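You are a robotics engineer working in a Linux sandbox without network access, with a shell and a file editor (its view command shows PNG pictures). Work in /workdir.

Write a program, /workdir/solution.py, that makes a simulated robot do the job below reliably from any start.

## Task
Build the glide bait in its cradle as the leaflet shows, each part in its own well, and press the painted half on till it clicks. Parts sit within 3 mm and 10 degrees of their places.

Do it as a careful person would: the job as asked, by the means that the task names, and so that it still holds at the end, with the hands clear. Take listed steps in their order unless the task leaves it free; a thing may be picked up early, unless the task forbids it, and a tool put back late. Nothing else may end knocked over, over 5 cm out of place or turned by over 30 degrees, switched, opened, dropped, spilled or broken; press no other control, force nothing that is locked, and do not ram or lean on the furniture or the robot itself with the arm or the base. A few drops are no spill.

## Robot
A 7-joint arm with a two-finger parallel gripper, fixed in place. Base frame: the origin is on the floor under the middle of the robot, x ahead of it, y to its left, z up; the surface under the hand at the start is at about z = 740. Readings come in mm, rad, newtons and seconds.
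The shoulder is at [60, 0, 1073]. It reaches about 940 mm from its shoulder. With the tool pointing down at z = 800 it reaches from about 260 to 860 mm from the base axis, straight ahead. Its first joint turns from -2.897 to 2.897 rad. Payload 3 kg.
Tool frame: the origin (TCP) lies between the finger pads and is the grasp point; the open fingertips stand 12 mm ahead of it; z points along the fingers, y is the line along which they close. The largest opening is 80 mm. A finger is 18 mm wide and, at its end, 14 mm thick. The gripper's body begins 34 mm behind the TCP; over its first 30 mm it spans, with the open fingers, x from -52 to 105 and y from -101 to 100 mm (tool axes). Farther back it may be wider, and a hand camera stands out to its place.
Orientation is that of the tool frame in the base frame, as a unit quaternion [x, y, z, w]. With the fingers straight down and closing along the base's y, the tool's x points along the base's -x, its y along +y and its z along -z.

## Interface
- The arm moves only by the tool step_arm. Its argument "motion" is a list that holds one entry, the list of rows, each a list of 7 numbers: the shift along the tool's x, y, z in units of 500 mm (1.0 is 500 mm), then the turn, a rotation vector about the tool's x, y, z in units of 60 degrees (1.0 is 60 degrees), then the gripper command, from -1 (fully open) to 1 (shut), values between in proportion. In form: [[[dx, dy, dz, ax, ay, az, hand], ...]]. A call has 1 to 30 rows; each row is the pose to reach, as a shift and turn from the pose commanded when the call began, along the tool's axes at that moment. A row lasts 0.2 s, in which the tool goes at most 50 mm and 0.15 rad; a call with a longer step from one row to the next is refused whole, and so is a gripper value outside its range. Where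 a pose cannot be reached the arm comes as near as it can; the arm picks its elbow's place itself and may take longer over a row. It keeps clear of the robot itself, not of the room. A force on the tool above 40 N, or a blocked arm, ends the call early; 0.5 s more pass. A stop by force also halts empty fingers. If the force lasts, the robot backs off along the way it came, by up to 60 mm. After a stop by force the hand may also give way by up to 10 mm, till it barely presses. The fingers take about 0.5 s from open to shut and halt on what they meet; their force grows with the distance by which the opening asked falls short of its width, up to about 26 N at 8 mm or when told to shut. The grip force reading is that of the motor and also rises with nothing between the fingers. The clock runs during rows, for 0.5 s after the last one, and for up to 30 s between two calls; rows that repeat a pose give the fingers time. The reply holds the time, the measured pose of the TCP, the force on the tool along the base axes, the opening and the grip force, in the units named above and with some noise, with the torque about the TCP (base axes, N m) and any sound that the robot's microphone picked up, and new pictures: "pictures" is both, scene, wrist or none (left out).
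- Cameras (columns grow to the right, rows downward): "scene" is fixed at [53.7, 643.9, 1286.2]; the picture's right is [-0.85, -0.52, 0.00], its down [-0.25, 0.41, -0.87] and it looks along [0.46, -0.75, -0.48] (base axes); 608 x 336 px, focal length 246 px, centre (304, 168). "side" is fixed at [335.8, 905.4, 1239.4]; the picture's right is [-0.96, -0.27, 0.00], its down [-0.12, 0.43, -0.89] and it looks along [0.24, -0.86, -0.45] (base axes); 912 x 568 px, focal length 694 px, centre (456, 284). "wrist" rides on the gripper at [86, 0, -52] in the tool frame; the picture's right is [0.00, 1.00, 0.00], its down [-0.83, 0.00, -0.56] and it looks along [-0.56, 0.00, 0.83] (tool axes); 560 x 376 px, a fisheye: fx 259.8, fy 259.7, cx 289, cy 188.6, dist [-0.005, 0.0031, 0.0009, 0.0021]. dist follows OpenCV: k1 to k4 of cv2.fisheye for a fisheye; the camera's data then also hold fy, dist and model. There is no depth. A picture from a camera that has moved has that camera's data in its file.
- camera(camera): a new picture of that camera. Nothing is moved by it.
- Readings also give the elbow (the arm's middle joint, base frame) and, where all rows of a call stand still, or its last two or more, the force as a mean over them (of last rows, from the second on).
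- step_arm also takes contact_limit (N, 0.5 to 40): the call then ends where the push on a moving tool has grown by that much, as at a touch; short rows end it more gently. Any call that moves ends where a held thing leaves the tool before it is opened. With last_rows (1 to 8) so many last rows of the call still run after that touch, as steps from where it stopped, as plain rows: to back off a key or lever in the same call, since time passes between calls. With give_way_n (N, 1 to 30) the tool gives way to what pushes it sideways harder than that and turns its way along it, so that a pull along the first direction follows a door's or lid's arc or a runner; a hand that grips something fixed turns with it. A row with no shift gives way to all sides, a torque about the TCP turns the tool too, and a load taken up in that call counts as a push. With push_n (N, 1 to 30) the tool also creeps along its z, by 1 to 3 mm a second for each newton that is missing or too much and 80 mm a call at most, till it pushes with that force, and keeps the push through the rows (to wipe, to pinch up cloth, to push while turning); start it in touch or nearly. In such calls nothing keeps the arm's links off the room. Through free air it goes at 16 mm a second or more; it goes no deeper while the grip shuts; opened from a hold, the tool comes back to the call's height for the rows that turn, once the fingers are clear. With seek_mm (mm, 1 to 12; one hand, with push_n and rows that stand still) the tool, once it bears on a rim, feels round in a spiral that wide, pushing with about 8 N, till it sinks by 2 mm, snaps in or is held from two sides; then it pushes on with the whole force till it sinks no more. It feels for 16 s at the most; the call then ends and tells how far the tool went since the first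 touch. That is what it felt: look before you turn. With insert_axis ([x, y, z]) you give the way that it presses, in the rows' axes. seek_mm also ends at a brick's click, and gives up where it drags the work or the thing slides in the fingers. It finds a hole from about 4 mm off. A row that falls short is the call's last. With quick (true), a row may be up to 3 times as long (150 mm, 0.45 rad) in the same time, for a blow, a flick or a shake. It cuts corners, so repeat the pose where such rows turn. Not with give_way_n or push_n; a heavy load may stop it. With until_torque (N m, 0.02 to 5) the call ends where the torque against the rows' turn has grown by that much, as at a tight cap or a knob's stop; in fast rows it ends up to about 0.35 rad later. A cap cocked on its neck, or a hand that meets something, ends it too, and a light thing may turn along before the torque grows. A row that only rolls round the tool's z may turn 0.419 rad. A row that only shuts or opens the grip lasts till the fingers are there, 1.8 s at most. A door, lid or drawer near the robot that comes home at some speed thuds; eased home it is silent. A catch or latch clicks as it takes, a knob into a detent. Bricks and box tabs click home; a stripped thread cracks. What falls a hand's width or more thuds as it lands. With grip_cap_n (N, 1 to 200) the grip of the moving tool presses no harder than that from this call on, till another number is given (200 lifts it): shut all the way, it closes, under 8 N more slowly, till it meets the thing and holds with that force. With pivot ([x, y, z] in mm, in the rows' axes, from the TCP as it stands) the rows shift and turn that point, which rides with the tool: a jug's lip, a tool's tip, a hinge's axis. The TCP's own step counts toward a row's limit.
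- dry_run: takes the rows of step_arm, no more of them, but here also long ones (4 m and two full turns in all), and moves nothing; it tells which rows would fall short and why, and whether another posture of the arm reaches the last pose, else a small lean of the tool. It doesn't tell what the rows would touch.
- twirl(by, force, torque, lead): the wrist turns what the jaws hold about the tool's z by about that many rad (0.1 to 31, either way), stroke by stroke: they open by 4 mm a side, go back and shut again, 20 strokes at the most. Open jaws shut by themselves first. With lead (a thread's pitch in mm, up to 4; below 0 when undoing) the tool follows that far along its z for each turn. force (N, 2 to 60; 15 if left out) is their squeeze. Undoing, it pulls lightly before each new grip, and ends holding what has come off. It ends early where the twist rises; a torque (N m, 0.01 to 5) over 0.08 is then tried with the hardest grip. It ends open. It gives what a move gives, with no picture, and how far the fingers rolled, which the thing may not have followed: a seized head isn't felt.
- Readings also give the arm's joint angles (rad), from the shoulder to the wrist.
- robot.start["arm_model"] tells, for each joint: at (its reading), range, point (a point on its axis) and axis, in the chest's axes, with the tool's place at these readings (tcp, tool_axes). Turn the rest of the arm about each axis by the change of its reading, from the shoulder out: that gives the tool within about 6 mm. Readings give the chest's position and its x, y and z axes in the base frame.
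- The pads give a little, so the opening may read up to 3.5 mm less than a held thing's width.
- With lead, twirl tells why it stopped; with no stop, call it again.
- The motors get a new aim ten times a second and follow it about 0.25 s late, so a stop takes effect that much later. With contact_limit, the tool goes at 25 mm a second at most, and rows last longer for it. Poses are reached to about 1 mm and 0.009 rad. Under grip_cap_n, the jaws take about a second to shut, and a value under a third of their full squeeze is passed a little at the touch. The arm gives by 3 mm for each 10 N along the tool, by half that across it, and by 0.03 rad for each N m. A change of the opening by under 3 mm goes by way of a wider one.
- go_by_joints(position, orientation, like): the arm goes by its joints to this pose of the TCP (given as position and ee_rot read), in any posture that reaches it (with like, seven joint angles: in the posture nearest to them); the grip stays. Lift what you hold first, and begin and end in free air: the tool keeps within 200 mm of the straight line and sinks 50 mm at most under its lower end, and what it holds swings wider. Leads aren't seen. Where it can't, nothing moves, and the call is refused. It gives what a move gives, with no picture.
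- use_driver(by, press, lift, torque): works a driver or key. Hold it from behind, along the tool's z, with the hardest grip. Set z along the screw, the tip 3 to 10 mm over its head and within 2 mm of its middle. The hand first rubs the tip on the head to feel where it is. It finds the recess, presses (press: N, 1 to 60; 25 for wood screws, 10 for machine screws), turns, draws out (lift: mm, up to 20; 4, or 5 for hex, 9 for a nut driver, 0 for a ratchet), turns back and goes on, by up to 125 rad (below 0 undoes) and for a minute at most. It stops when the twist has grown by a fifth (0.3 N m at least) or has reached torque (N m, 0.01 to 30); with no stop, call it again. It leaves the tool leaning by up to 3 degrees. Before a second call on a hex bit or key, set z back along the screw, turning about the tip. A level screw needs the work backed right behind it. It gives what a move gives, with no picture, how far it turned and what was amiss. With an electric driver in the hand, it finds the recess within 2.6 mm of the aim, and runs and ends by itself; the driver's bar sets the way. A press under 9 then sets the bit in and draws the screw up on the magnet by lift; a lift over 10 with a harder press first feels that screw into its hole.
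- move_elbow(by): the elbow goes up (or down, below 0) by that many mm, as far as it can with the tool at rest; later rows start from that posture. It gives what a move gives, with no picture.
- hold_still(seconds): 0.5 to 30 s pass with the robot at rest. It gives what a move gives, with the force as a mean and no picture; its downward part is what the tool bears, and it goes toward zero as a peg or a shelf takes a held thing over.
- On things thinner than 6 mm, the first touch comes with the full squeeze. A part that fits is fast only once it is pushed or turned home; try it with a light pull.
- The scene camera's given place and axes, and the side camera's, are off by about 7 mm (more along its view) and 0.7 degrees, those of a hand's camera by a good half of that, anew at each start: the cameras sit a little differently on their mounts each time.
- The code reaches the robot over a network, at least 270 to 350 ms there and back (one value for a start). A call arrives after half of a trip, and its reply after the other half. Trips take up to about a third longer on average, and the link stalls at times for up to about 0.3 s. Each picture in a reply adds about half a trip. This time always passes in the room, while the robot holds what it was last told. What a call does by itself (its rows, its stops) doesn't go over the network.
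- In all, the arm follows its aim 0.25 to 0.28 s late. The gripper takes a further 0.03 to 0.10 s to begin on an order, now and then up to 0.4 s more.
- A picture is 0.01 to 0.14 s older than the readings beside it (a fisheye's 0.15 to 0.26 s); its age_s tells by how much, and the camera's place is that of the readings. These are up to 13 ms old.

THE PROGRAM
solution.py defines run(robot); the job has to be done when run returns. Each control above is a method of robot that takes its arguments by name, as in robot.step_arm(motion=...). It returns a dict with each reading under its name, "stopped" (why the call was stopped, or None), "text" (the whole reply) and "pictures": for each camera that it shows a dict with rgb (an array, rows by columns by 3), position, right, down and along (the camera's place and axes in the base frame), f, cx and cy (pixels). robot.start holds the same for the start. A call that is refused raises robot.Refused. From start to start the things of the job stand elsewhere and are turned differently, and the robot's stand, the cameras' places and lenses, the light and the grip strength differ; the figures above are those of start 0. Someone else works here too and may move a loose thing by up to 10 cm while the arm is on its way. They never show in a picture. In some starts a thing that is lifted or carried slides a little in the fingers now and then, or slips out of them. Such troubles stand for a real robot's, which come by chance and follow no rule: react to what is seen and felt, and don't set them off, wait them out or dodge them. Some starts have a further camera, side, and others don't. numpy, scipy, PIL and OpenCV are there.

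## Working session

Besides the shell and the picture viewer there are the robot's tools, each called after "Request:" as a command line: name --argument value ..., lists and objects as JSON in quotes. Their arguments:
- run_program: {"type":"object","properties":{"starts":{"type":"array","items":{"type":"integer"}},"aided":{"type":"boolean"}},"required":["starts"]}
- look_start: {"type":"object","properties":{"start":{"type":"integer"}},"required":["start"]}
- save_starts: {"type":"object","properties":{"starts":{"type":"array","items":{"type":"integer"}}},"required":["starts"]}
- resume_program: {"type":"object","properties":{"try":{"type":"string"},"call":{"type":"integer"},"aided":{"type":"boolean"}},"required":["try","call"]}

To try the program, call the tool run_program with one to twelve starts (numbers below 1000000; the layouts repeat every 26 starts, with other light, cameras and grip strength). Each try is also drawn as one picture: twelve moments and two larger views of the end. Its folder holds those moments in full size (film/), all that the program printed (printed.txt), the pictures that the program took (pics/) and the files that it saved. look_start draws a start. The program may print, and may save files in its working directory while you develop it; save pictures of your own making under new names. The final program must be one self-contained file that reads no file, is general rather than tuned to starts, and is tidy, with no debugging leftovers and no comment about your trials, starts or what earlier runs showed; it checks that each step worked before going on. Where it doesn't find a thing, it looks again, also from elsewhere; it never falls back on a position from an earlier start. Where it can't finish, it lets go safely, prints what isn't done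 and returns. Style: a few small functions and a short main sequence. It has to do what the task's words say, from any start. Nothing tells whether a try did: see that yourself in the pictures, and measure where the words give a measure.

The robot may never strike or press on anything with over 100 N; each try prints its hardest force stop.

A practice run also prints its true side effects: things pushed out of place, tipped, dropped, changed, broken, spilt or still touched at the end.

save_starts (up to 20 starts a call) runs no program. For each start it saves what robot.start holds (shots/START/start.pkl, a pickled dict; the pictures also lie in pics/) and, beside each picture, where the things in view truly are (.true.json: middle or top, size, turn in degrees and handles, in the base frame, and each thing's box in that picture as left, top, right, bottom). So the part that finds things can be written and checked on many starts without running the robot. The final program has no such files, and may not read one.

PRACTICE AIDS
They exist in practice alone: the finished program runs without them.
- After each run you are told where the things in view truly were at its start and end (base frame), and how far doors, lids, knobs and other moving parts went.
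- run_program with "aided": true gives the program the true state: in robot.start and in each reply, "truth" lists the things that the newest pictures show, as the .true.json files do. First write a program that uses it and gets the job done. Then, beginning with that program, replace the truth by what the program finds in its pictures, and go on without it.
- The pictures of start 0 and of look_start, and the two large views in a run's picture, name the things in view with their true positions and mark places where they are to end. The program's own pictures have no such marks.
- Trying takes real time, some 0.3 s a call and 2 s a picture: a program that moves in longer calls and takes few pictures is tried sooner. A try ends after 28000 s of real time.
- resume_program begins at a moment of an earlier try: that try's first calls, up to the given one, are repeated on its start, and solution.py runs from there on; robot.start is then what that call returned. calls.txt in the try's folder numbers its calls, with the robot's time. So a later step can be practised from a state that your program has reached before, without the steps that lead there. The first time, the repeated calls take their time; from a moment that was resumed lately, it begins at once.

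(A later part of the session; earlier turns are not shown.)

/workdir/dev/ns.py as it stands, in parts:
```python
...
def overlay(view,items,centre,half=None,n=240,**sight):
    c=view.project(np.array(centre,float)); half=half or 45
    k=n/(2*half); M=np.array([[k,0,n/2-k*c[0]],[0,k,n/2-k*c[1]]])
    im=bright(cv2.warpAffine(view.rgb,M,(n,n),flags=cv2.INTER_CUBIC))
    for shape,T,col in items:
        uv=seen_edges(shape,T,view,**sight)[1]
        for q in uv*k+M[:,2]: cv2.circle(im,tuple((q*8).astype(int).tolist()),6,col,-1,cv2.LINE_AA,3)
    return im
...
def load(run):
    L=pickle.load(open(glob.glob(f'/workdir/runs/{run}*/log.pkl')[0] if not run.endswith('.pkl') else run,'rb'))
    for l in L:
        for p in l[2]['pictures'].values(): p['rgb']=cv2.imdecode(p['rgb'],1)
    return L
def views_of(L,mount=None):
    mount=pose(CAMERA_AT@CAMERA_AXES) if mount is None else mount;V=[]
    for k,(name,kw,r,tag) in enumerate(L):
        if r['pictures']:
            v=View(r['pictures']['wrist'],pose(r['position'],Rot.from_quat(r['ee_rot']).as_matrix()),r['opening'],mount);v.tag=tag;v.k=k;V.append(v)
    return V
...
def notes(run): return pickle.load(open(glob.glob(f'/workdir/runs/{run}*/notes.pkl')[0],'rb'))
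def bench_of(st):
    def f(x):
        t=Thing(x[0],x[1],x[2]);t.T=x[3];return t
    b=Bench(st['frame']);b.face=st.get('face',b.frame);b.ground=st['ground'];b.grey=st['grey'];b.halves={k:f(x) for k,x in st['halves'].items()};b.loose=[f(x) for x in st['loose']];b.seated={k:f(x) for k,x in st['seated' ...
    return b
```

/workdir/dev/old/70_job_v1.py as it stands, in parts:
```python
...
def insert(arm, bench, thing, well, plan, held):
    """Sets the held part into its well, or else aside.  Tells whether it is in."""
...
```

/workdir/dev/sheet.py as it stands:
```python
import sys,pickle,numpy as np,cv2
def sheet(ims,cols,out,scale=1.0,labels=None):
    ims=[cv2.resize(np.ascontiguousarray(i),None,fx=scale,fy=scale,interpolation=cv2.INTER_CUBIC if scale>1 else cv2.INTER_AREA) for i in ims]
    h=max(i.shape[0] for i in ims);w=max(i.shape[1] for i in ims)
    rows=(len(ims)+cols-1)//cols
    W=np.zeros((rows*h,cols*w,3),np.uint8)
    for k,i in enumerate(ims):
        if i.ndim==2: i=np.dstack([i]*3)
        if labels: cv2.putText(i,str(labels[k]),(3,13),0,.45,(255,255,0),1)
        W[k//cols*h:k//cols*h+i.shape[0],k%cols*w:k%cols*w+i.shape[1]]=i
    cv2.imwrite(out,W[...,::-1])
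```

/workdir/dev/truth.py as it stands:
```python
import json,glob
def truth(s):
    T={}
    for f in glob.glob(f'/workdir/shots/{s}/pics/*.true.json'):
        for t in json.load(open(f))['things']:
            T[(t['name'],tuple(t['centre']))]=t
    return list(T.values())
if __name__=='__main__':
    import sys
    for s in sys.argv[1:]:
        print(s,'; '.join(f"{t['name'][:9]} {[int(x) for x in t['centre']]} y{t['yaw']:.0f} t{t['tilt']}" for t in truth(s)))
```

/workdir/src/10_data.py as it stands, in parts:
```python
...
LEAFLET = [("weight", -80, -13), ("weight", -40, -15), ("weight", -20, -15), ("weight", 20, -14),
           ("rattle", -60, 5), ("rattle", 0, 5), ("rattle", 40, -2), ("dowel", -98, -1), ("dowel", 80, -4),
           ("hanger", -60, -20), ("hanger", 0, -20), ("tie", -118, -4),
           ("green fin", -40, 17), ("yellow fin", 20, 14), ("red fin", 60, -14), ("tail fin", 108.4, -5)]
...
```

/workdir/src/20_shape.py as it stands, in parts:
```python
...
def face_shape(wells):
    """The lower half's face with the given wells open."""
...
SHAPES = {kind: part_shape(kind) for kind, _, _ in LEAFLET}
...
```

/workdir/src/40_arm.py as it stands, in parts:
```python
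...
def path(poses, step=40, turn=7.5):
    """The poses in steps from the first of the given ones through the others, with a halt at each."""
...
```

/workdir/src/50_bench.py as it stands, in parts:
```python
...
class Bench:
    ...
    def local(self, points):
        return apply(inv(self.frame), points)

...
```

```bash
cd /workdir; cat src/90_halves.py dev/rec.py dev/ns.py dev/brief.py dev/build.sh; ls runs | tail -12; ls runs/021_start28
```

```text
# ------------------------------------------------------------------------------------------------- the halves
def half_grip(bench, name):
    """The tool's pose in the frame of a half: low on the lower half, the tips just under the painted half's rim."""
    choices = pose((*HALF_GRIP, 1 if name == "lower half" else TIP - 1.5), rot(z=np.array([0, 180])) @ DOWN)
    return choices[(awkwardness(bench.halves[name].T @ choices) + awkwardness(bench.face @ choices)).argmin()]


def move_half(arm, bench, name, height):
    """Takes a half by its edges and lowers it to that height over the bait's place, or else puts it back.
    Tells whether it got there."""
    half, grip = bench.halves[name], half_grip(bench, name)
    top = max(bench.face[2, 3], half.T[2, 3]) + height + 26
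    arm.fingers(74)
    tag("half hover")  #dev
    view = arm.picture(*way(arm, bench, drawn_back(half.T @ grip, 35)))
    T = fit(SHAPES[name], half.T, [view], (5, *NEAR), (1, 1, 0.02, 0.005, 0.005, 0.3), between=True)
    note("half hover", apply(inv(half.T), T[:3, 3]), heading(inv(half.T) @ T), match(SHAPES[name], T, [view], True))  #dev
    if match(SHAPES[name], T, [view], True)[0] < 0.5 or norm((T - half.T)[:3, 3]) > 3:
        raise Trouble("it is not where it was")
    close_on(arm, half.T @ grip, 58)
    held = inv(arm.tool) @ half.T
    held[1, 3] -= apply(held, (*HALF_GRIP, 0))[1]
    over = [raised(T, top - T[2, 3]) for T in (half.T, bench.face)]
    arm.go(*over @ inv(held), step=20)
    done, held = set_in(arm, bench, half, pose(height * UP), held)
    if done:
        let_go(arm, 12)
    else:
        arm.go(*over[::-1] @ inv(held), step=20)
        put_down(arm, bench, half, half.T, held)
    return done


def seat_lower_half(arm, bench):
    for _ in range(5):
        try:
            done = move_half(arm, bench, "lower half", 0)
        except Trouble as trouble:
            print(f"lower half: {trouble}")
            note("TROUBLE", "lower half", trouble)  #dev
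            done = back_off(arm)
        T = locate_large(arm, bench, "lower half", bench.frame if done else None)
        bench.put_half("lower half", T)
        if norm(apply(inv(bench.frame) @ T, at_height(OUTLINE, 0)) - at_height(OUTLINE, 0), axis=1).max() < 4:
            bench.frame = bench.face = levelled(T)
            return
    raise Trouble("the lower half is not in the cradle")


def draw_forward(arm, bench):
    """Draws the painted half away from the leaflet with the fingertips if the hand has no room to grip it there.
    Tells whether it did."""
    half, pulls = bench.halves["painted half"], np.arange(0, 24, 2)
    shifts = pose(-pulls[:, None] * bench.frame[:3, 1])
    _, hand = bench.gaps(shifts @ half.T @ half_grip(bench, "painted half"), 74)
    note("pull", hand)  #dev
    if hand[2] > 0:
        return False
    shift = shifts[np.argmax(np.append(hand[:-1] > 0, True))]
    hook = drawn_back(half.T @ pose((HALF_GRIP[0], 41, 0), rot(z=-3) @ rot(x=12) @ rot(z=90) @ DOWN), TIP)
    arm.fingers(60)
    arm.go(*way(arm, bench, raised(hook, 25)), rest=2)
    if lower(arm, hook, 3) < 3:
        arm.move(shifts[2] @ shift @ arm.aim, step=4, contact_limit=8)
    arm.go(raised(inv(shifts[1]) @ arm.aim, 30), step=10)
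    half.put("painted half", shift @ half.T)
    return True


def press_home(arm, bench):
    """Presses the painted half down in the middle, then near its ends, till it has clicked and is down."""
    bench.put_half("painted half", raised(bench.face, 4))
    for (x, y), force in zip(PRESS_POINTS * 2, (18, 18, 18, 30, 30, 30)):
        if press(arm, bench, (x, y, HALF_THICK + LID_Z), force) < 2 and "snap" in arm.sounds:
            return True
    return False


def close_bait(arm, bench):
    """Sets the painted half on the pegs, presses it home and looks whether it lies there."""
    arm.sounds = ""
    for _ in range(8):
        T = locate_large(arm, bench, "painted half", bench.halves["painted half"].T)
        bench.put_half("painted half", T)
        if "snap" in arm.sounds:
            if norm(apply(inv(bench.face), T[:3, 3])) > 4:
                break
            return
        try:
            if draw_forward(arm, bench):
                continue
            if not move_half(arm, bench, "painted half", 4.5):
                fill_all(arm, bench)
            elif not press_home(arm, bench):
                break
        except Trouble as trouble:
            print(f"painted half: {trouble}")
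            note("TROUBLE", "painted half", trouble)  #dev
            back_off(arm)
    raise Trouble("the painted half has not clicked home")


def run(robot):
    arm = Arm(robot)
    try:
        bench = get_bearings(arm)
        seat_lower_half(arm, bench)
        bench.put_half("painted half", locate_large(arm, bench, "painted half"))
        survey(arm, bench)
        fill_all(arm, bench)
        close_bait(arm, bench)
        print("Done: the glide bait is built and has clicked shut.")
    except Trouble as trouble:
        print("Not done:", trouble)
    back_off(arm)


# ================================================================= development only
import pickle as _pk, traceback as _tb, time as _tm, copy as _cp
np.set_printoptions(suppress=True, linewidth=250, precision=1)
_NOTES, _STATES, _WALL = [], [], 4200
def _fmt(a):
    if isinstance(a, (float, np.floating)): return '%.2f' % a
    if isinstance(a, (tuple, list)): return '(' + ' '.join(map(_fmt, a)) + ')'
    if isinstance(a, np.ndarray) and a.size == 3 and abs(a).max() <= 1.001: return np.array2string(a, precision=2)
    return str(a)
def note(*a, **kw):
    line = '%d t%.0f ' % (len(_ROBOT.log) - 1, _ROBOT.log[-1][2].get('t', 0)) + ' '.join(map(_fmt, a))
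    _NOTES.append((len(_ROBOT.log) - 1, line, a[0], kw))
    open('notes.txt', 'a').write(line + '\n')
def tag(t): _ROBOT.tag = t
def checkpoint(arm, bench):
    f = lambda t: (t.kinds, t.outline, t.weight, t.T)
    _STATES.append(dict(call=len(_ROBOT.log) - 1, mount=arm.mount.copy(), aim=arm.aim, grip=arm.grip, frame=bench.frame, face=bench.face, ground=bench.ground, grey=bench.grey,
                        halves={k: f(t) for k, t in bench.halves.items()}, loose=[f(t) for t in bench.loose], seated={k: f(t) for k, t in bench.seated.items()}))
class _Rec:
    def __init__(s, robot):
        s._r, s.Refused, s.start, s.log, s.tag = robot, robot.Refused, robot.start, [], ''
        s.t0 = _tm.time()
        s._keep('start', {}, robot.start)
    def _keep(s, name, kw, rep):
        r = dict(rep); r['pictures'] = {}
        for c, p in (rep.get('pictures') or {}).items():
            if c == 'wrist':
                p = dict(p); p['rgb'] = cv2.imencode('.png', p['rgb'])[1]; r['pictures'][c] = p
        s.log.append((name, kw, r, s.tag))
    def __getattr__(s, name):
        def call(**kw):
            if _tm.time() - s.t0 > _WALL: raise RuntimeError('wall cap')
            rep = getattr(s._r, name)(**kw); s._keep(name, kw, rep); return rep
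        return call
_run = run
def run(robot):
    global _ROBOT
    r = _ROBOT = _Rec(robot); t = _tm.process_time(); w = _tm.time()
    try: _run(r)
    except Exception: print(_tb.format_exc()[-1500:])
    _pk.dump(r.log, open('log.pkl', 'wb')); _pk.dump((_NOTES, _STATES), open('notes.pkl', 'wb'))
    print('calls', len(r.log) - 1, 'pictures', sum(1 for l in r.log if l[2]['pictures']), 'cpu %.0f wall %.0f' % (_tm.process_time() - t, _tm.time() - w), 'sim', r.log[-1][2].get('t'))
"""loads the src pieces into one namespace for offline work"""
import glob,sys,pickle,os
sys.path.insert(0,'/workdir/dev')
for _f in sorted(glob.glob('/workdir/src/*.py')): exec(compile(open(_f).read(),_f,'exec'))
from sheet import sheet
np.set_printoptions(suppress=True,linewidth=170,precision=2)
def bright(im,k=None):
    k=k or 230/np.percentile(im,99);return np.clip(im*k,0,255).astype(np.uint8)
def new_mount(): return pose([0,42.0,-92.3])@np.eye(4)
def overlay(view,items,centre,half=None,n=240,**sight):
    c=view.project(np.array(centre,float)); half=half or 45
    k=n/(2*half); M=np.array([[k,0,n/2-k*c[0]],[0,k,n/2-k*c[1]]])
    im=bright(cv2.warpAffine(view.rgb,M,(n,n),flags=cv2.INTER_CUBIC))
    for shape,T,col in items:
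        uv=seen_edges(shape,T,view,**sight)[1]
        for q in uv*k+M[:,2]: cv2.circle(im,tuple((q*8).astype(int).tolist()),6,col,-1,cv2.LINE_AA,3)
    return im
def old_views(f,mount):
    V=[]
    for l in pickle.load(open(f,'rb')):
        pic=l['rep']['pictures']['wrist'];v=View(pic,pose(l['p'],l['R']),80,mount);v.tag=l['tag']
        v.given=pose(pic['position'],v.given[:3,:3]);V.append(v)
    return V
def load(run):
    L=pickle.load(open(glob.glob(f'/workdir/runs/{run}*/log.pkl')[0] if not run.endswith('.pkl') else run,'rb'))
    for l in L:
        for p in l[2]['pictures'].values(): p['rgb']=cv2.imdecode(p['rgb'],1)
    return L
def views_of(L,mount=None):
    mount=pose(CAMERA_AT@CAMERA_AXES) if mount is None else mount;V=[]
    for k,(name,kw,r,tag) in enumerate(L):
        if r['pictures']:
            v=View(r['pictures']['wrist'],pose(r['position'],Rot.from_quat(r['ee_rot']).as_matrix()),r['opening'],mount);v.tag=tag;v.k=k;V.append(v)
    return V
from truth import truth
def true_bench(s):
    t=[t for t in truth(s) if t['name'].startswith('lower')][0]
    return pose([*t['centre'][:2],773],rot(z=t['yaw']))@pose([0,-103,6.4])
def calibrated(run,s):
    f=f'/workdir/dev/cache/{run}_mount.pkl';V=views_of(load(run))
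    if os.path.exists(f): V[0].mount[:],T=pickle.load(open(f,'rb'));return V,T
    L=[v for v in V if v.tag=='cal'];face=face_shape(LEAFLET)
    T=fit(face,true_bench(s)@pose([0,103,-6.4]),L,(10,7,5,3,2,1.4,1,1),calibrate=True)
    print(s,T[:3,3],rotvec(T),V[0].mount[:3,3]-CAMERA_AT@CAMERA_AXES,rotvec(V[0].mount),np.round(match(face,T,L),2))
    for v in L: del v.tensor
    pickle.dump((V[0].mount,T),open(f,'wb'));return V,T
def note(*a,**k): pass
def tag(*a): pass
def notes(run): return pickle.load(open(glob.glob(f'/workdir/runs/{run}*/notes.pkl')[0],'rb'))
def bench_of(st):
    def f(x):
        t=Thing(x[0],x[1],x[2]);t.T=x[3];return t
    b=Bench(st['frame']);b.face=st.get('face',b.frame);b.ground=st['ground'];b.grey=st['grey'];b.halves={k:f(x) for k,x in st['halves'].items()};b.loose=[f(x) for x in st['loose']];b.seated={k:f(x) for k,x in st['seated'].items()}
    return b
import sys,re,glob
def nums(s): return re.findall(r'-?\d+\.?\d*|inf',s)
lo,hi=0,1e9
for run in sys.argv[1:]:
    if ':' in run: run,lo,hi=run.split(':');lo=int(lo);hi=int(hi)
    f=glob.glob(f'/workdir/runs/{run}/notes.txt')[0];print('==',f)
    out=''
    for l in open(f):
        l=re.sub(r'\s+',' ',l.strip()).replace('[ ','[').replace(' ]',']');w=l.split(' ',3);k=w[2]
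        if not lo<=int(w[0])<=hi or k in('spot','face','mount','off','pull'): continue
        n=nums(w[3])
        if k=='hover': out+=f' hov{n[3]}'
        elif k=='approach': out+=' app'+('!' if 'True' in l else '')+' '+','.join(n[:3])
        elif k=='closed': out+=f' w{n[0]}'
        elif k=='lowered': out+=f' L{float(n[2]):.1f}'
        elif k=='seat': out+=f' S{float(n[0]):.1f}/{n[1][1:]}'
        elif k=='in': out+=f' ih({n[6]} {n[7][1:]}>{n[8][1:]})'
        elif k=='plan': out+=' |'+re.sub(r'\(.*?\) ','',w[3]).replace('.00','').split(' grip')[0]
        elif k=='see': out+='\n'+w[0]+' '+re.sub(r'^\(.*?\) ','',w[3])
        else: out+='\n'+l[:210]
    print(out)
#!/bin/bash
# build.sh [extra dev files]: concatenates the pieces into solution.py
cd /workdir; cat src/*.py "$@" > solution.py; python3 -m py_compile solution.py && wc -l solution.py
018_start15
018_start3
019_start0
019_start15
020_start0
020_start15
021_start26
021_start27
021_start28
021_start30
021_start32
021_start37
calls.txt
film
film.png
log.pkl
notes.pkl
notes.txt
pics
printed.txt
solution.py
```

```bash
cd /workdir; python3 dev/brief.py 021_start28:0:75; python3 - <<'E'
import sys;sys.path.insert(0,'dev')
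from ns import *
L=load('021_start28')
for k in range(56,64):
    n,kw,r,t=L[k]
    print(k,n,t,{a:b for a,b in kw.items() if a!='motion'},len(kw['motion'][0]) if 'motion' in kw else '')
    print('   ',r['text'][:900].replace('\n',' | '))
E
```

```text
== /workdir/runs/021_start28/notes.txt

10 t42 located lower half [-11.3 108.1 -6.2] [0.16 -0.02 -0.01] (0.96 0.24)
14 t60 located cradle [-10.9 5.5 -1.2] [-1.4 -0.1 0.1] (0.96 0.55)
16 t66 half hover [-0.09 -0.18 0.] 0.04 (0.95 1695.13) app 0.31,0.31,-0.46 w56.60 ih(0.32 .95>.95) L0.9
27 t96 located lower half [-0.06 0.29 0.89] [-0.19 -0.01 -0.13] (0.97 0.28)
34 t127 located painted half [-3.8 195. -22.4] [-0. -0. -0.28] (0.59 0.41 0.83 0.57 0.58 0.50 0.63 0.48 0.77 0.51 0.42 0.42)
55 t193 stock ((red -287 83 1.00) (tai -395 117 1.00) (yel -360 18 1.00) (gre -229 95 1.00) (wei 185 -40 0.51) (wei 331 -26 0.64) (rat 321 4 0.63) (wei 417 11 0.36) (wei -368 57 0.19) (wei 188 59 0.56) (wei 283
57 0.64 weight [329.2 -27.2 -20.6] up [-0.01 0.01 1.] 0.78 [0. -0.] |insert 0.41 12 20 lean 0 0 hov0.76 app! -0.6,0.9,6.8
60 t227 TROUBLE weight the fingers met something on their way
64 0.64 weight [329.2 -27.3 -20.4] up [0. 0.01 1.] 0.77 [0. -0.1]
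66 0.64 weight [329.1 -27.3 -20.9] up [-0. 0.01 1.] 0.74 [0. -0.] |insert 0.41 12 20 lean 0 0 hov0.73 app! 1.3,0.7,7.1
69 t252 TROUBLE weight the fingers met something on their way
73 0.64 weight [329.2 -27.4 -20.3] up [-0. 0.01 1.] 0.79 [0. -0.]
75 0.64 weight [329. -27.4 -20.3] up [0. 0.01 1.] 0.80 [0.1 0.] |insert 0.40 12 20 lean 0 0
56 step_arm locate {'pictures': 'wrist'} 9
    t: 208.6 | position: [687.9, 226.9, 788.2] | ee_rot: [-0.382, 0.924, 0.0, 0.0] | ft_force: [0.3, 0.5, 0.8] | mean force: [0.27, 0.45, -0.13] | wrist_torque: [-0.01, 0.02, 0.03] | opening: 68.7 | gripper_force: 0.0 | joint angles: [0.642, 0.794, -0.325, 1.705, 0.361, 0.702, -0.653] | elbow: [301.0, 145.4, 1236.9] | joints allow a turn about the tool's z of: [2.967, -3.665] | chest position: [0.1, -0.0, 1072.9] | chest axes: [[1.0, 0.0, 0.0], [0.0, 1.0, 0.0], [0.0, 0.0, 1.0]]
57 step_arm locate {'pictures': 'wrist'} 7
    t: 211.3 | position: [625.9, 288.7, 786.0] | ee_rot: [-0.382, 0.924, 0.0, 0.0] | ft_force: [0.7, -0.2, 0.6] | mean force: [-0.32, 0.15, 0.0] | wrist_torque: [-0.04, 0.02, 0.01] | opening: 68.7 | gripper_force: 0.1 | joint angles: [0.771, 0.719, -0.309, 1.85, 0.349, 0.625, -0.532] | elbow: [268.0, 166.7, 1257.1] | joints allow a turn about the tool's z of: [2.967, -3.84] | chest position: [0.1, -0.0, 1072.9] | chest axes: [[1.0, 0.0, 0.0], [0.0, 1.0, 0.0], [0.0, 0.0, 1.0]]
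58 step_arm locate {} 1
    t: 222.0 | position: [625.9, 288.8, 786.1] | ee_rot: [-0.382, 0.924, 0.0, 0.0] | ft_force: [0.1, 0.2, -0.3] | mean force: [0.04, -0.08, -0.1] | wrist_torque: [0.0, -0.02, 0.01] | opening: 19.7 | gripper_force: 0.1 | joint angles: [0.771, 0.719, -0.309, 1.85, 0.349, 0.625, -0.532] | elbow: [268.0, 166.7, 1257.1] | joints allow a turn about the tool's z of: [2.967, -3.84] | chest position: [0.1, -0.0, 1072.9] | chest axes: [[1.0, 0.0, 0.0], [0.0, 1.0, 0.0], [0.0, 0.0, 1.0]]
59 step_arm hover {'pictures': 'wrist'} 8
    t: 224.6 | position: [608.7, 215.4, 795.8] | ee_rot: [-0.581, 0.814, -0.001, 0.002] | ft_force: [-0.6, -1.0, 0.1] | mean force: [-0.07, 0.03, 0.05] | wrist_torque: [0.01, 0.0, -0.02] | opening: 19.7 | gripper_force: 0.1 | joint angles: [0.641, 0.586, -0.255, 2.051, 0.278, 0.532, -1.052] | elbow: [266.9, 127.7, 1291.5] | joints allow a turn about the tool's z of: [3.665, -3.316] | chest position: [0.1, -0.0, 1072.9] | chest axes: [[1.0, 0.0, 0.0], [0.0, 1.0, 0.0], [0.0, 0.0, 1.0]]
60 step_arm hover {'pictures': 'none', 'contact_limit': 6} 7
    t: 227.3 | position: [610.2, 212.8, 779.2] | ee_rot: [-0.581, 0.814, -0.001, 0.002] | ft_force: [-0.8, -1.1, 1.1] | wrist_torque: [0.02, 0.01, 0.0] | opening: 19.3 | gripper_force: 0.0 | joint angles: [0.621, 0.625, -0.237, 2.04, 0.286, 0.504, -1.063] | elbow: [276.4, 129.6, 1282.2] | joints allow a turn about the tool's z of: [3.665, -3.316] | chest position: [0.1, -0.0, 1072.9] | chest axes: [[1.0, 0.0, 0.0], [0.0, 1.0, 0.0], [0.0, 0.0, 1.0]] | stopped in row 7: the force on the tool changed by as much as was asked; the commanded pose now lies on the row's line, as far along as the tool got
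61 step_arm hover {} 1
    t: 228.5 | position: [610.0, 213.4, 779.2] | ee_rot: [-0.581, 0.814, -0.001, 0.002] | ft_force: [0.4, 0.4, 1.2] | mean force: [-0.58, -0.05, 1.12] | wrist_torque: [-0.02, 0.03, 0.01] | opening: 25.8 | gripper_force: 0.0 | joint angles: [0.621, 0.625, -0.237, 2.039, 0.286, 0.504, -1.063] | elbow: [272.8, 130.6, 1282.6] | joints allow a turn about the tool's z of: [3.665, -3.316] | chest position: [0.1, -0.0, 1072.9] | chest axes: [[1.0, 0.0, 0.0], [0.0, 1.0, 0.0], [0.0, 0.0, 1.0]]
62 step_arm hover {'pictures': 'none'} 6
    t: 230.5 | position: [609.8, 212.7, 828.4] | ee_rot: [-0.581, 0.814, -0.001, 0.002] | ft_force: [-0.4, 0.7, 0.0] | mean force: [0.28, 0.21, 0.48] | wrist_torque: [-0.02, -0.02, -0.01] | opening: 25.8 | gripper_force: 0.0 | joint angles: [0.644, 0.511, -0.269, 2.068, 0.237, 0.586, -1.03] | elbow: [254.2, 117.2, 1307.8] | joints allow a turn about the tool's z of: [3.491, -3.316] | chest position: [0.1, -0.0, 1072.9] | chest axes: [[1.0, 0.0, 0.0], [0.0, 1.0, 0.0], [0.0, 0.0, 1.0]]
63 step_arm locate {'pictures': 'wrist'} 7
    t: 233.0 | position: [670.4, 261.6, 786.0] | ee_rot: [-0.581, 0.814, -0.001, 0.002] | ft_force: [0.1, 0.2, -0.6] | mean force: [0.46, 0.4, -0.06] | wrist_torque: [0.01, 0.01, 0.0] | opening: 25.8 | gripper_force: 0.1 | joint angles: [0.611, 0.77, -0.222, 1.73, 0.25, 0.665, -0.986] | elbow: [298.0, 142.5, 1242.8] | joints allow a turn about the tool's z of: [3.491, -3.316] | chest position: [0.1, -0.0, 1072.9] | chest axes: [[1.0, 0.0, 0.0], [0.0, 1.0, 0.0], [0.0, 0.0, 1.0]]
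```

```bash
cd /workdir; grep -E "^(5[6-9]|6[0-9]|7[0-9]) " runs/021_start28/notes.txt | cut -c1-200; python3 - <<'E'
import sys;sys.path.insert(0,'dev')
from ns import *
L=load('021_start28');N,S=notes('021_start28')
V=views_of(L,S[0]['mount'])
T=[n[3]['T'] for n in N if n[2]=='see'][0]
print(T[:3,3])
ims=[]
for v in V:
    if v.k in(56,57,59,63,64,68):
        ims.append(overlay(v,[(SHAPES['weight'],T,(255,0,0))],T[:3,3],70,330,between=True))
cv2.imwrite('/tmp/a.png',np.vstack([np.hstack(ims[:3]),np.hstack(ims[3:6])])[...,::-1])
print([ (t['name'],t['centre']) for t in truth(2) if 'weight' in t['name']])
E
```

```text
56 t209 off [ 0.1 -1.1 -0. ] [0.   0.   0.03]
57 t211 off [-0.8 -0.6 -2.2] [0.   0.   0.03]
57 t211 see (weight hanger tie) 0.64 weight [329.2 -27.2 -20.6] up [-0.01  0.01  1.  ] 0.78 [ 0. -0.]
57 t211 plan (weight -80 -13) insert 0.41 12 20.00 lean 0.00 0.00 grip [ 0.   0.  14.4]
59 t225 off [-0.9  1.8 -1.7] [ 0.23 -0.12 -0.26]
59 t225 hover [ 0.    0.   -0.13] (0.76 188.16)
60 t227 approach True [-0.6  0.9  6.8] (-0.80 -1.10 1.10)
60 t227 TROUBLE weight the fingers met something on their way
63 t233 off [-0.6  0.8 -1.1] [ 0.23 -0.12 -0.23]
64 t236 off [-1.8  0.4 -0.5] [-0.09 -0.07 -0.04]
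64 t236 see (weight) 0.64 weight [329.2 -27.3 -20.4] up [0.   0.01 1.  ] 0.77 [ 0.  -0.1]
65 t240 off [-1.9  0.3  0.1] [-0.09 -0.07 -0.04]
66 t242 off [-1.3 -1.2  0.1] [-0.09 -0.07 -0.03]
66 t242 see (weight) 0.64 weight [329.1 -27.3 -20.9] up [-0.    0.01  1.  ] 0.74 [ 0. -0.]
66 t242 plan (weight -80 -13) insert 0.41 12 20.00 lean 0.00 0.00 grip [ 0.   0.  14.4]
68 t249 off [ 1.1  0.7 -1.8] [-0.16  0.04  0.04]
68 t249 hover [ 0.01  0.   -0.1 ] (0.73 191.10)
69 t252 approach True [1.3 0.7 7.1] (-0.30 0.30 1.00)
69 t252 TROUBLE weight the fingers met something on their way
72 t257 off [ 1.7 -1.9  1.6] [-0.16  0.04  0.04]
73 t260 off [-2.1 -1.7  1. ] [ 0.06 -0.1   0.13]
73 t260 see (weight) 0.64 weight [329.2 -27.4 -20.3] up [-0.    0.01  1.  ] 0.79 [ 0. -0.]
74 t264 off [-0.3 -2.5  3. ] [ 0.06 -0.1   0.12]
75 t267 off [-0.9  0.4  1.1] [ 0.06 -0.1   0.1 ]
75 t267 see (weight) 0.64 weight [329.  -27.4 -20.3] up [0.   0.01 1.  ] 0.80 [0.1 0. ]
75 t267 plan (weight -80 -13) insert 0.40 12 20.00 lean 0.00 0.00 grip [ 0.   0.  14.4]
77 t274 off [ 0.   1.  -0.1] [ 0.22 -0.13  0.1 ]
77 t274 hover [ 0.03 -0.03 -0.13] (0.79 189.21)
78 t276 approach True [0.1 0.8 6.3] (0.10 0.60 1.70)
78 t276 TROUBLE weight the fingers met something on their way
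[609.58 213.64 758.1 ]
[('grey lead weight', [610.0, 214.0, 758.0]), ('grey lead weight', [569.0, 374.0, 758.0]), ('grey lead weight', [835.0, 286.0, 749.0]), ('grey lead weight', [496.0, 307.0, 758.0])]
```

View /tmp/a.png

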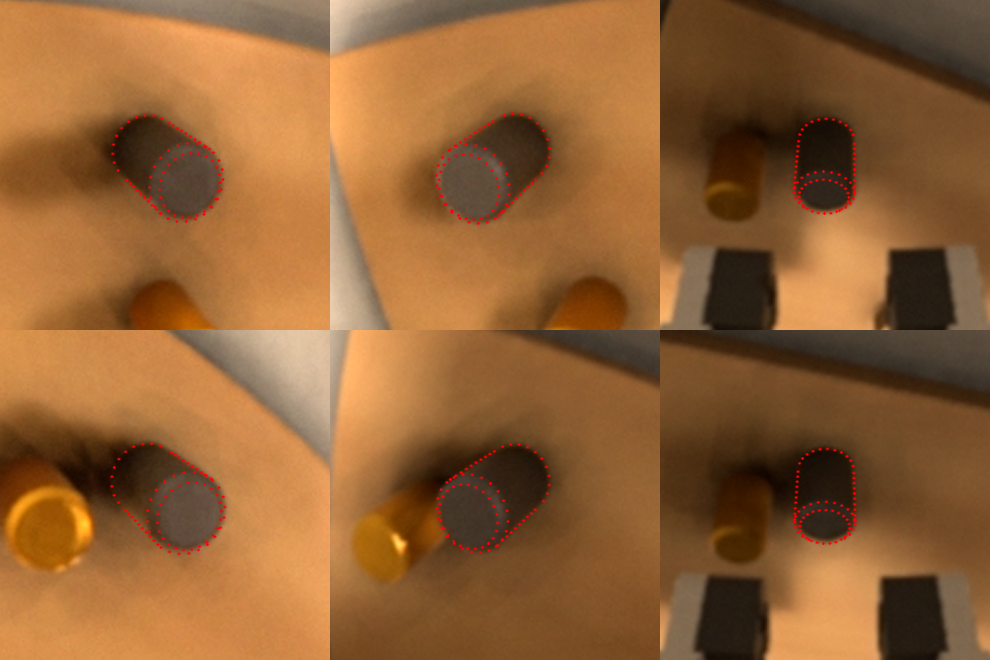

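```bash
cd /workdir; grep stock runs/021_start28/notes.txt | cut -c1-900; python3 - <<'E'
import sys;sys.path.insert(0,'dev')
from ns import *
N,S=notes('021_start28');b=bench_of(S[0])
for t in truth(2):
    if any(k in t['name'] for k in('weight','rattle','dowel','hanger','tie')): print(t['name'],b.local(t['centre']).round())
import re
for s in (26,27,28,30,32,37):
    o=[]
    for l in open(f'runs/021_start{s}/notes.txt'):
        if ' off ' in l: o.append([float(x) for x in re.findall(r'-?\d+\.?\d*(?:e-?\d+)?',l.split(' off ')[1])])
    o=np.array(o);print(s,len(o),o.mean(0),o.std(0),abs(o).max(0))
E
```

```text
55 t193 stock ((red -287 83 1.00) (tai -395 117 1.00) (yel -360 18 1.00) (gre -229 95 1.00) (wei 185 -40 0.51) (wei 331 -26 0.64) (rat 321 4 0.63) (wei 417 11 0.36) (wei -368 57 0.19) (wei 188 59 0.56) (wei 283 89 0.48) (rat 322 97 0.65) (wei 390 125 0.24) (wei 291 165 0.31) (rat 327 167 0.63) (wei 436 179 0.50) (wei 255 190 0.56) (wei 262 252 0.18) (wei 242 275 0.24) (wei -231 277 0.32) (wei 255 296 0.18))
grey lead weight [329. -27. -21.]
grey lead weight [187.  57. -21.]
grey lead weight [437. 183. -30.]
grey lead weight [183. -42. -21.]
brass rattle [321.  96. -21.]
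brass rattle [320.   2. -21.]
brass rattle [326. 164. -21.]
blue dowel [282.  88. -21.]
blue dowel [254. 187. -21.]
short hook hanger [412.  24. -30.]
short hook hanger [286. 156. -25.]
long line tie [399. 120. -35.]
26 188 [ 0.03  0.02 -0.04 -0.   -0.01 -0.  ] [1.37 1.23 1.35 0.13 0.12 0.14] [4.1  4.   4.5  0.37 0.29 0.38]
27 313 [ 0.09 -0.04  0.01  0.01  0.01  0.  ] [0.93 0.91 0.88 0.12 0.12 0.12] [4.9  3.7  3.1  0.39 0.34 0.36]
28 85 [ 0.06  0.11 -0.02  0.02 -0.    0.01] [1.3  1.39 1.3  0.12 0.09 0.09] [4.3  4.6  3.6  0.34 0.24 0.33]
30 182 [ 0.12  0.01  0.03 -0.02  0.02 -0.01] [0.87 0.84 0.8  0.11 0.12 0.13] [3.1  2.6  2.2  0.3  0.32 0.3 ]
32 172 [ 0.07  0.02  0.16 -0.    0.01 -0.  ] [1.18 1.41 1.35 0.13 0.12 0.12] [3.6  4.3  4.   0.47 0.33 0.39]
37 210 [-0.03  0.06  0.03  0.01 -0.    0.01] [0.62 0.55 0.61 0.1  0.11 0.11] [1.9  1.7  2.1  0.3  0.36 0.41]
```

```bash
cd /workdir; python3 dev/brief.py 021_start27 | cut -c1-330
```

```text
== /workdir/runs/021_start27/notes.txt

10 t43 located lower half [-54.6 102.3 -6.4] [0.36 0.08 -0.23] (0.98 0.22)
14 t62 located cradle [0.2 4.8 -1.3] [-1.4 -0.3 0.1] (0.96 0.55)
16 t68 half hover [-0.19 -0.14 0.] -0.04 (0.94 1739.68) app 0.23,-0.8,0.25 w56.50 ih(1.16 .87>.95) L1.0
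27 t98 located lower half [0.1 -0. 1.2] [0.11 0.05 0.14] (0.99 0.27)
33 t128 located painted half [-2.7 195.2 -22.4] [-0. -0. -0.54] (0.77 0.40 0.88 0.54 0.55 0.55 0.65 0.49 0.79 0.52 0.46 0.41)
54 t195 stock ((red -285 95 1.00) (tai -287 21 1.00) (yel -414 -32 1.00) (gre -196 174 1.00) (wei 390 -60 0.24) (wei 355 -52 0.18) (rat 421 -49 0.68) (rat 222 -15 0.66) (wei 268 8 0.63) (dow 384 21 0.60) (rat 2
56 0.63 weight [266.4 6.7 -20.8] up [0.01 0.01 1.] 0.81 [0. -0.] |insert 0.41 12 20 lean 0 0 hov0.82 app 0.79,-0.67,-0.02 w10.60 ih(0.20 .79>.80) L0.5 S0.3/.68
68 0.63 weight [230.8 199.5 -20.4] up [0. -0.01 1.] 0.76 [0. -0.1] |insert 0.44 12 20 lean 0 0 hov0.86 app 0.32,-0.53,-0.39 w10.50 ih(0.51 .80>.82) L0.9 S0.5/.69
81 0.60 weight [364.1 207.7 -20.6] up [0. -0.02 1.] 0.68 [0.1 -0.1] |insert 0.71 12 20 lean 0 0 hov0.65 app 0.82,-0.13,-0.16 w10.50 ih(1.08 .79>.83) L8.9 ih(3.79 .76>.81) L8.2 ih(3.79 .76>.81) L8.6 L9.1 L8.8 L9.0 L8.7 L8.2 ih(5.59 .75>.80) L9.0 L9.0 L9.1 L9.2 L9.0 L8.9 L8.8 L9.0 L8.9 L8.9 ih(5.36 .70>.74) L5.0
135 2 weight [88.6 -160.1 -29.8] up [0.01 -0. 1.] 0.81 [-0. 0.] |insert 0.41 12 20 lean 0 0 hov0.79 app 0.68,-0.94,-0.01 w10.80 ih(0.35 .74>.78) L0.3 S0.9/.63
147 0.51 dowel [291.6 139.3 -20.8] up [-0.01 0.01 1.] 0.85 [-0.1 0.5]
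149 0.46 hanger [285.9 92. -20.8] up [-0.01 0.39 0.92] 0.66 [0.2 -0.3]
151 0.35 weight [234.5 274.3 -29.9] up [-0.03 -0.01 1.] 0.72 [0. -0.]
151 t466 give 8 |park 5.88 None 18 lean 33.95 33.95 hov0.79 app! -0.4,0.1,6.1
154 t498 TROUBLE weight the fingers met something on their way
158 0.35 weight [234.1 274.3 -30.1] up [0. -0. 1.] 0.72 [0. -0.]
160 0.35 weight [234.3 274.3 -29.8] up [0.01 0. 1.] 0.74 [0. -0.]
160 t515 give 8 |park 9.97 12 20 lean 45 45 hov0.88 app! -0.5,0.8,3.6
163 t536 TROUBLE weight the fingers met something on their way
167 0.35 weight [234.4 274.5 -29.3] up [-0.01 -0.01 1.] 0.65 [0. 0.]
169 0.35 weight [234.6 274.3 -29.7] up [-0.02 0. 1.] 0.67 [0. -0.]
169 t553 give 8 |park 9.92 12 20 lean 45 45 hov0.89 app 0.36,-0.98,-0.17 w10.30 ih(6.79 .64>.81) L4.3
181 2 weight [90. -160.5 -30.] up [-0. -0. 1.] 0.82 [0. 0.] |insert 0.40 12 20 lean 0 0 hov0.85 app 0.25,-0.02,-0.5 w10.70 ih(2.97 .68>.76) L0.5 S0.2/.75
193 0.68 rattle [419.9 -49.6 -30.2] up [0. -0.01 1.] 0.89 [0.4 -1.1] |insert 0.42 12 20 lean 0 0 hov0.86 app -0.22,0.98,-0.2 w10.40 ih(0.38 .80>.86) L0.3 S0.6/.81
206 0.66 weight [219.6 -24.6 -25.2] up [1. 0. 0.09] 0.08 [0.2 -0.4]
208 0.63 rattle [230.1 26.6 -21.] up [-0.01 -0. 1.] 0.85 [0.4 -1.3] |insert 0.41 12 20 lean 0 0 hov0.89 app -0.26,-0.76,0.57 w10.60 ih(2.96 .63>.74) L-0.1 S0.4/.77
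238 t752 stock ((red -286 96 1.00) (tai -288 21 1.00) (yel -414 -33 1.00) (gre -197 175 1.00) (wei 390 -61 0.25) (wei 360 -53 0.18) (rat 291 3 0.61) (dow 384 22 0.53) (wei 287 95 0.43) (wei 431 109 0.40) (wei 2
240 0.61 rattle [290.5 2. -21.] up [-0. -0. 1.] 0.82 [0.3 -1.3] |insert 0.41 12 20 lean 0 0 hov0.86 app 0.11,-0.15,-0.32 w10.50 ih(6.15 .74>.84) L7.9 ih(6.64 .69>.80) L0.5 S0.0/.85
255 0.53 dowel [383.7 21.5 -29.6] up [0.01 -0.01 1.] 0.77 [-0.4 0.6] |insert 0.44 8 16 lean 0 0 hov0.83 app -0.14,-0.13,-0.27 w6.50 ih(5.07 .57>.70) L0.8 S0.7/.74
268 0.51 dowel [291.8 139.5 -20.9] up [0. 0. 1.] 0.87 [-0.2 0.5] |insert 0.40 8 16 lean 0 0 hov0.82 app 0.66,0.16,-0.13 w6.70
274 t866 TROUBLE dowel stopped in row 12: the held thing left the tool; the commanded pose is now the measured one
278 3 dowel [108.2 5.6 -25.1] up [0.99 0.01 0.11] 0.59 [0. -0.1]
279 3 dowel [90.1 14. -5.4] up [-0.08 -0.26 0.96] 0.50 [0.1 -0.1]
280 3 dowel [78.7 -4.5 -7.6] up [-0.06 -0.07 1.] 0.55 [0.1 -0.1]
282 3 dowel [67.8 -12.4 11.3] up [-0.13 -0.01 0.99] 0.32 [0.1 -0.1]
302 t1006 stock ((red -285 95 1.00) (tai -288 21 1.00) (yel -414 -33 1.00) (gre -197 174 1.00) (wei 389 -61 0.25) (wei 207 83 0.51) (wei 287 95 0.43) (wei 431 110 0.35) (wei -216 284 0.19) (wei 222 291 0.24) (w
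304 0.51 dowel [207. 80.8 -21.] up [-0. -0. 1.] 0.86 [-0.3 0.5] |insert 0.40 8 16 lean 0 0 hov0.84 app -0.,1.4,-0.9 w6.70 ih(5.46 .58>.72) L8.3 ih(6.03 .62>.70) L0.2 S0.6/.69
319 0.43 hanger [285.8 91.9 -21.2] up [-0.01 0.39 0.92] 0.69 [0.2 -0.3] |insert 1.47 6 14 lean 22.97 0.01 hov0.60 app 0.75,0.12,0.15 w4.80 ih(5.68 .64>.73) L0.8 S1.1/.70
333 0.35 hanger [430.9 113.7 -30.3] up [0. 0.01 1.] 0.59 [0. -0.1]
335 0.35 hanger [431. 113.9 -30.] up [0. 0.02 1.] 0.61 [0. -0.1] |insert 0.48 6 14 lean 0 0.01 hov0.73 app -0.67,-0.21,0.71 w4.80 ih(1.23 .68>.74) L0.3 S0.9/.69
348 0.25 tie [385.8 -59.5 -30.] up [-0.02 0.01 1.] 0.53 [0. -0.1]
349 0.25 tie [385. -58.6 -29.7] up [0.01 0.05 1.] 0.64 [0.2 -0.2] |insert 0.43 6 14 lean 0 0.01 hov0.72 app 0.52,0.56,-0.42 w4.70 ih(3.17 .75>.75) L0.6 S-0.1/.68
362 1.00 green fin [-182.4 158.4 -20.9] up [-0.01 -0. 1.] 0.81 [-0.2 -0.8] |insert 1.34 12 20 lean 6 6 hov0.82 app -0.,0.4,-1. w11.40 ih(1.77 .62>.82) L-0.1 S1.8/.74
374 1.00 yellow fin [-399.6 -20.8 -29.6] up [-0.05 -0.29 0.95] 0.90 [0.3 -1.8] |insert 3.92 12 20 lean 12.85 6 hov0.88 app -0.46,-0.17,0.31 w10.80 ih(0.96 .75>.86) L7.6 ih(1.22 .76>.85) L7.6 ih(1.63 .75>.86) L8.5 L8.4 L8.7 L7.4 L0.5 S0.6/.66
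403 1.00 red fin [-290.3 104.2 -20.6] up [0. 0.04 1.] 0.85 [1.1 -0.5] |insert 1.33 6 14 lean 0 0.01 hov0.81 app 0.46,-0.66,0.26 w5.00
409 t1386 TROUBLE red fin stopped in row 8: the held thing left the tool; the commanded pose is now the measured one
413 3 red fin [-247.7 25.8 -20.8] up [-0.43 0.3 -0.85] 0.38 [0.7 -0.7]
414 3 red fin [-252. 13.6 -21.3] up [-0.17 0.32 0.93] 0.48 [0.7 -0.8]
415 3 red fin [-251.9 13.3 -21.1] up [-0.16 0.31 0.94] 0.47 [0.7 -0.8]
436 t1522 stock ((red -274 52 1.00) (tai -287 21 1.00) (wei -600 54 0.19) (wei 365 232 0.18) (wei -229 276 0.17) (wei 247 387 0.22))
438 1.00 red fin [-277.6 63.2 -21.] up [0. 0.31 0.95] 0.81 [1.2 -0.5] |park 0.90 12 20 lean 12.07 6 hov0.85 app -0.11,-0.11,0.34 w10.90 ih(3.75 .80>.86) L4.8
450 2 red fin [-90.5 -163.6 -30.1] up [-0. 0.33 0.94] 0.83 [0.9 -0.2] |insert 1.58 12 20 lean 13.22 6 hov0.85 app 0.2,-0.05,-0.57 w11.40 ih(0.89 .74>.78) L8.2 ih(1.32 .68>.79) L8.3 ih(5.06 .76>.80) L8.2 L8.2 L8.2 L8.3 L8.4 L8.1 ih(1.52 .78>.80) L8.0 L8.1 L8.2 L8.2 L8.2 L8.2 L8.1 L8.1 L7.9 L8.2 ih(4.48 .65>.81) L4.3
503 2 red fin [-0.7 -161.9 -29.5] up [-0. 0.33 0.95] 0.86 [1.2 -0.4] |insert 1.58 12 20 lean 7.04 12 hov0.92 app 0.33,-0.43,-0.2 w11.40 ih(3.39 .79>.81) L7.6 ih(3.58 .78>.82) L7.4 ih(2.25 .80>.83) L7.6 L7.6 L7.6 L7.6 L7.6 L7.7 ih(0.77 .78>.83) L7.6 L7.6 L7.5 L7.4 L7.6 L7.5 L7.4 L7.6 L7.4 L7.5 ih(2.61 .69>.88) L3.8
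555 2 red fin [-0.4 -161.9 -29.5] up [-0.01 0.33 0.95] 0.85 [1.3 -0.5] |insert 1.58 12 20 lean 7 12 hov0.91 app 0.91,0.58,-0.53 w11.10 ih(5.77 .74>.78) L7.8 ih(3.34 .73>.77) L7.8 ih(3.18 .72>.80) L8.0 L7.6 L7.8 L7.8 L7.8 L7.8 ih(5.76 .74>.78) L7.6 L7.9 L7.6 L7.6 L7.8 L7.6 L7.9 L7.7 L7.7 L7.7 ih(4.20 .75>.82) L3.7
607 2 red fin [0.1 -161.7 -29.8] up [-0. 0.33 0.95] 0.85 [1.3 -0.4] |insert 1.90 6 16 lean 12.37 0.01 hov0.83 app 0.54,-0.26,-0.3 w5.00 ih(0.64 .81>.84) L8.4 ih(0.88 .79>.81) L7.4 ih(1.01 .79>.85) L8.4 L8.3 L8.2 L7.8 L8.4 L8.2 ih(0.83 .83>.85) L8.3 L8.3 L8.1 L8.3 L8.3 L8.2 L8.3 L8.5 L8.1 L8.2 ih(0.79 .85>.88) L4.5
659 2 red fin [0.5 -162.1 -29.3] up [0.01 0.34 0.94] 0.86 [1. -0.1] |insert 1.93 6 16 lean 12.78 0.01 hov0.85 app 0.4,0.38,0.58 w5.10 ih(1.28 .62>.81) L8.3 ih(1.30 .65>.82) L8.0 ih(1.54 .70>.86) L8.7 L8.3 L8.5 L8.3 L8.9 L8.6 ih(1.61 .76>.85) L8.6 L8.9 L8.7 L8.8 L8.5 L8.6 L8.7 L8.6 L8.6 L8.6 ih(1.19 .73>.88) L4.8
711 2 red fin [0.1 -162. -29.4] up [0.01 0.33 0.94] 0.87 [1.1 -0.2] |insert 1.59 12 20 lean 7.41 12 hov0.89 app 1.,-1.6,1.1 w11.00 ih(1.57 .70>.81) L6.9 ih(1.66 .73>.77) L6.8 ih(1.48 .67>.80) L-0.4 S2.5/.84
729 1.00 tail fin [-321.5 20.4 -20.6] up [-0.13 -0. 0.99] 0.87 [0.8 -1.2] |insert 1.45 12 20 lean 7.48 0.01 hov0.86 app 0.22,0.64,0.09 w11.10 ih(1.08 .80>.90) L-0.0 S2.4/.78 S0.4/.78 S0.3/.72 S0.2/.75 S0.2/.70 S1.0/.76 S1.4/.72 S0.6/.73 S5.1/.80 S5.1/.81 S0.7/.75 S0.8/.66 S0.7/.59 S0.5/.55 S-0.7/.68 S1.0/.72 S0.9/.74 S-0.2/.76 S
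758 t2184 located painted half [-1.8 195.4 -22.4] [-0. -0. -0.48] (0.77 0.47 0.87 0.57 0.52 0.53 0.61 0.51 0.78 0.52 0.48 0.44) L-0.5
769 t2222 located painted half [-2. 191.5 -22.4] [-0. -0. -0.82] (0.78 0.49 0.88 0.56 0.56 0.55 0.63 0.51 0.77 0.50 0.47 0.43)
771 t2233 half hover [1.2 -0.5 -0.] 0.14 (0.80 707.70) app 0.54,0.75,-0.15 w56.80 ih(3.52 .55>.75) L-0.1
782 t2262 HEARD snap
783 t2263 pressed (-15 -1 16.60) -0.85 (-8.30 -5.90 22.60) None
789 t2282 located painted half [-0.37 0.17 0.59] [0. 0. -0.24] (0.83 0.50 0.61 0.51 0.98 0.63 0.48 0.38 0.45 0.39 0.54 0.48)
```

```bash
cd /workdir; grep -E "^(45[0-9]|46[0-9]|47[0-9]|71[1-9]|72[0-5]) " runs/021_start27/notes.txt | grep -v " off " | cut -c1-170; python3 - <<'E'
import sys;sys.path.insert(0,'dev')
from ns import *
L=load('021_start27');N,S=notes('021_start27')
V={v.k:v for v in views_of(L,S[0]['mount'])}
b=bench_of(S[14])
ims=[]
for n in N:
    if n[2]=='in hand' and n[3]['kind']=='red fin' and n[0] in V:
        print(n[0],end=' ')
ih=[n for n in N if n[2]=='in hand' and n[3]['kind']=='red fin']
for n in [ih[k] for k in (1,2,6,16,21,28)]:
    v=V[n[0]]
    ims.append(overlay(v,[(SHAPES['red fin'],n[3]['T0'],(0,255,0)),(face_shape(LEAFLET),b.face,(0,0,255))],n[3]['T0'][:3,3]-(0,0,8),75,400,between=True))
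cv2.imwrite('/tmp/a.png',np.vstack([np.hstack(ims[:3]),np.hstack(ims[3:6])])[...,::-1])
E
```

```text
450 t1581 see (red fin) 2 red fin [ -90.5 -163.6  -30.1] up [-0.    0.33  0.94] 0.83 [ 0.9 -0.2]
450 t1581 plan (red fin 60 -14) insert 1.58 12 20.00 lean 13.22 6.00 grip [-0.  -4.5 14.9]
453 t1593 hover [0.15 0.08 0.34] (0.85 350.40)
454 t1596 approach False [ 0.2  -0.05 -0.57] (0.30 0.30 -0.60)
455 t1597 closed 11.40 12 (-0.60 0.30 -0.20)
457 t1602 in hand [-0.63  0.05  0.07] [0.  1.4 0.2] 0.89 0.74 0.78 11.20
457 t1602 face [-0.4 -1.8  0.1] -1.83 (0.62 487.42)
459 t1606 lowered [-0.1 -0.1  8.2] (0.10 -0.60 0.00) True
460 t1608 in hand [-0.08  0.07 -0.2 ] [0.1 2.2 0.2] 1.32 0.68 0.79 11.20
460 t1608 face [-0.2 -4.3  0.1] -2.51 (0.55 542.35)
462 t1613 lowered [ 0.4 -0.   8.3] (0.00 0.20 1.50) True
463 t1614 in hand [-3.6  0.   1.8] [-0.1 -3.1  0.2] 5.06 0.76 0.80 11.20
463 t1614 face [-0.2 -4.7  0.1] -2.73 (0.56 481.05)
465 t1619 lowered [0.7 0.5 8.2] (0.10 0.50 0.40) True
467 t1621 lowered [0.9 0.8 8.2] (-0.40 0.20 0.20) True
469 t1624 lowered [-0.   0.2  8.2] (0.70 -0.50 0.50) True
471 t1626 lowered [0.8 0.1 8.3] (-0.40 -0.30 0.70) True
473 t1629 lowered [ 1.1 -0.1  8.4] (0.30 -0.30 0.90) True
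475 t1632 lowered [-0.   0.3  8.1] (-1.30 0.00 1.00) True
476 t1634 in hand [ 0.35  0.08 -0.43] [-0.   2.   0.1] 1.52 0.78 0.80 11.20
476 t1634 face [-0.4 -4.5  0.1] -2.66 (0.52 507.89)
478 t1638 lowered [0.2 0.7 8. ] (-0.40 0.20 1.20) True
711 t2046 see (red fin) 2 red fin [   0.1 -162.   -29.4] up [0.01 0.33 0.94] 0.87 [ 1.1 -0.2]
711 t2046 plan (red fin 60 -14) insert 1.59 12 20.00 lean 7.41 12.00 grip [-0.  -2.9 15.3]
713 t2055 hover [-0.02 -0.03 -0.2 ] (0.89 353.83)
714 t2058 approach False [ 1.  -1.6  1.1] (-0.10 -0.20 0.50)
715 t2059 closed 11.00 12 (0.40 0.30 0.50)
717 t2064 in hand [-1.   0.3 -0.3] [-0.2 -1.9  0.8] 1.57 0.70 0.81 11.00
717 t2064 face [-2.   0.1  0.1] -0.66 (0.66 503.34)
719 t2068 lowered [ 0.7 -0.1  6.9] (-0.20 -1.00 -0.40) True
720 t2070 in hand [ 0.7  0.3 -1.4] [-0.05 -0.47  0.53] 1.66 0.73 0.77 11.00
720 t2070 face [-1.6  0.1  0.1] -0.45 (0.66 511.14)
722 t2074 lowered [1.  0.1 6.8] (-0.50 -0.60 1.10) True
723 t2076 in hand [ 0.   0.3 -1.3] [-0.2 -1.2  0.7] 1.48 0.67 0.80 10.90
723 t2076 face [-1.4 -0.   0.1] -0.42 (0.67 478.36)
725 t2080 lowered [-0.08  0.26 -0.38] (-0.30 0.30 0.20) False
445 457 460 463 476 498 509 512 515 528 550 561 564 567 580 602 613 616 619 632 654 665 668 671 684 706 717 720 723 
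```

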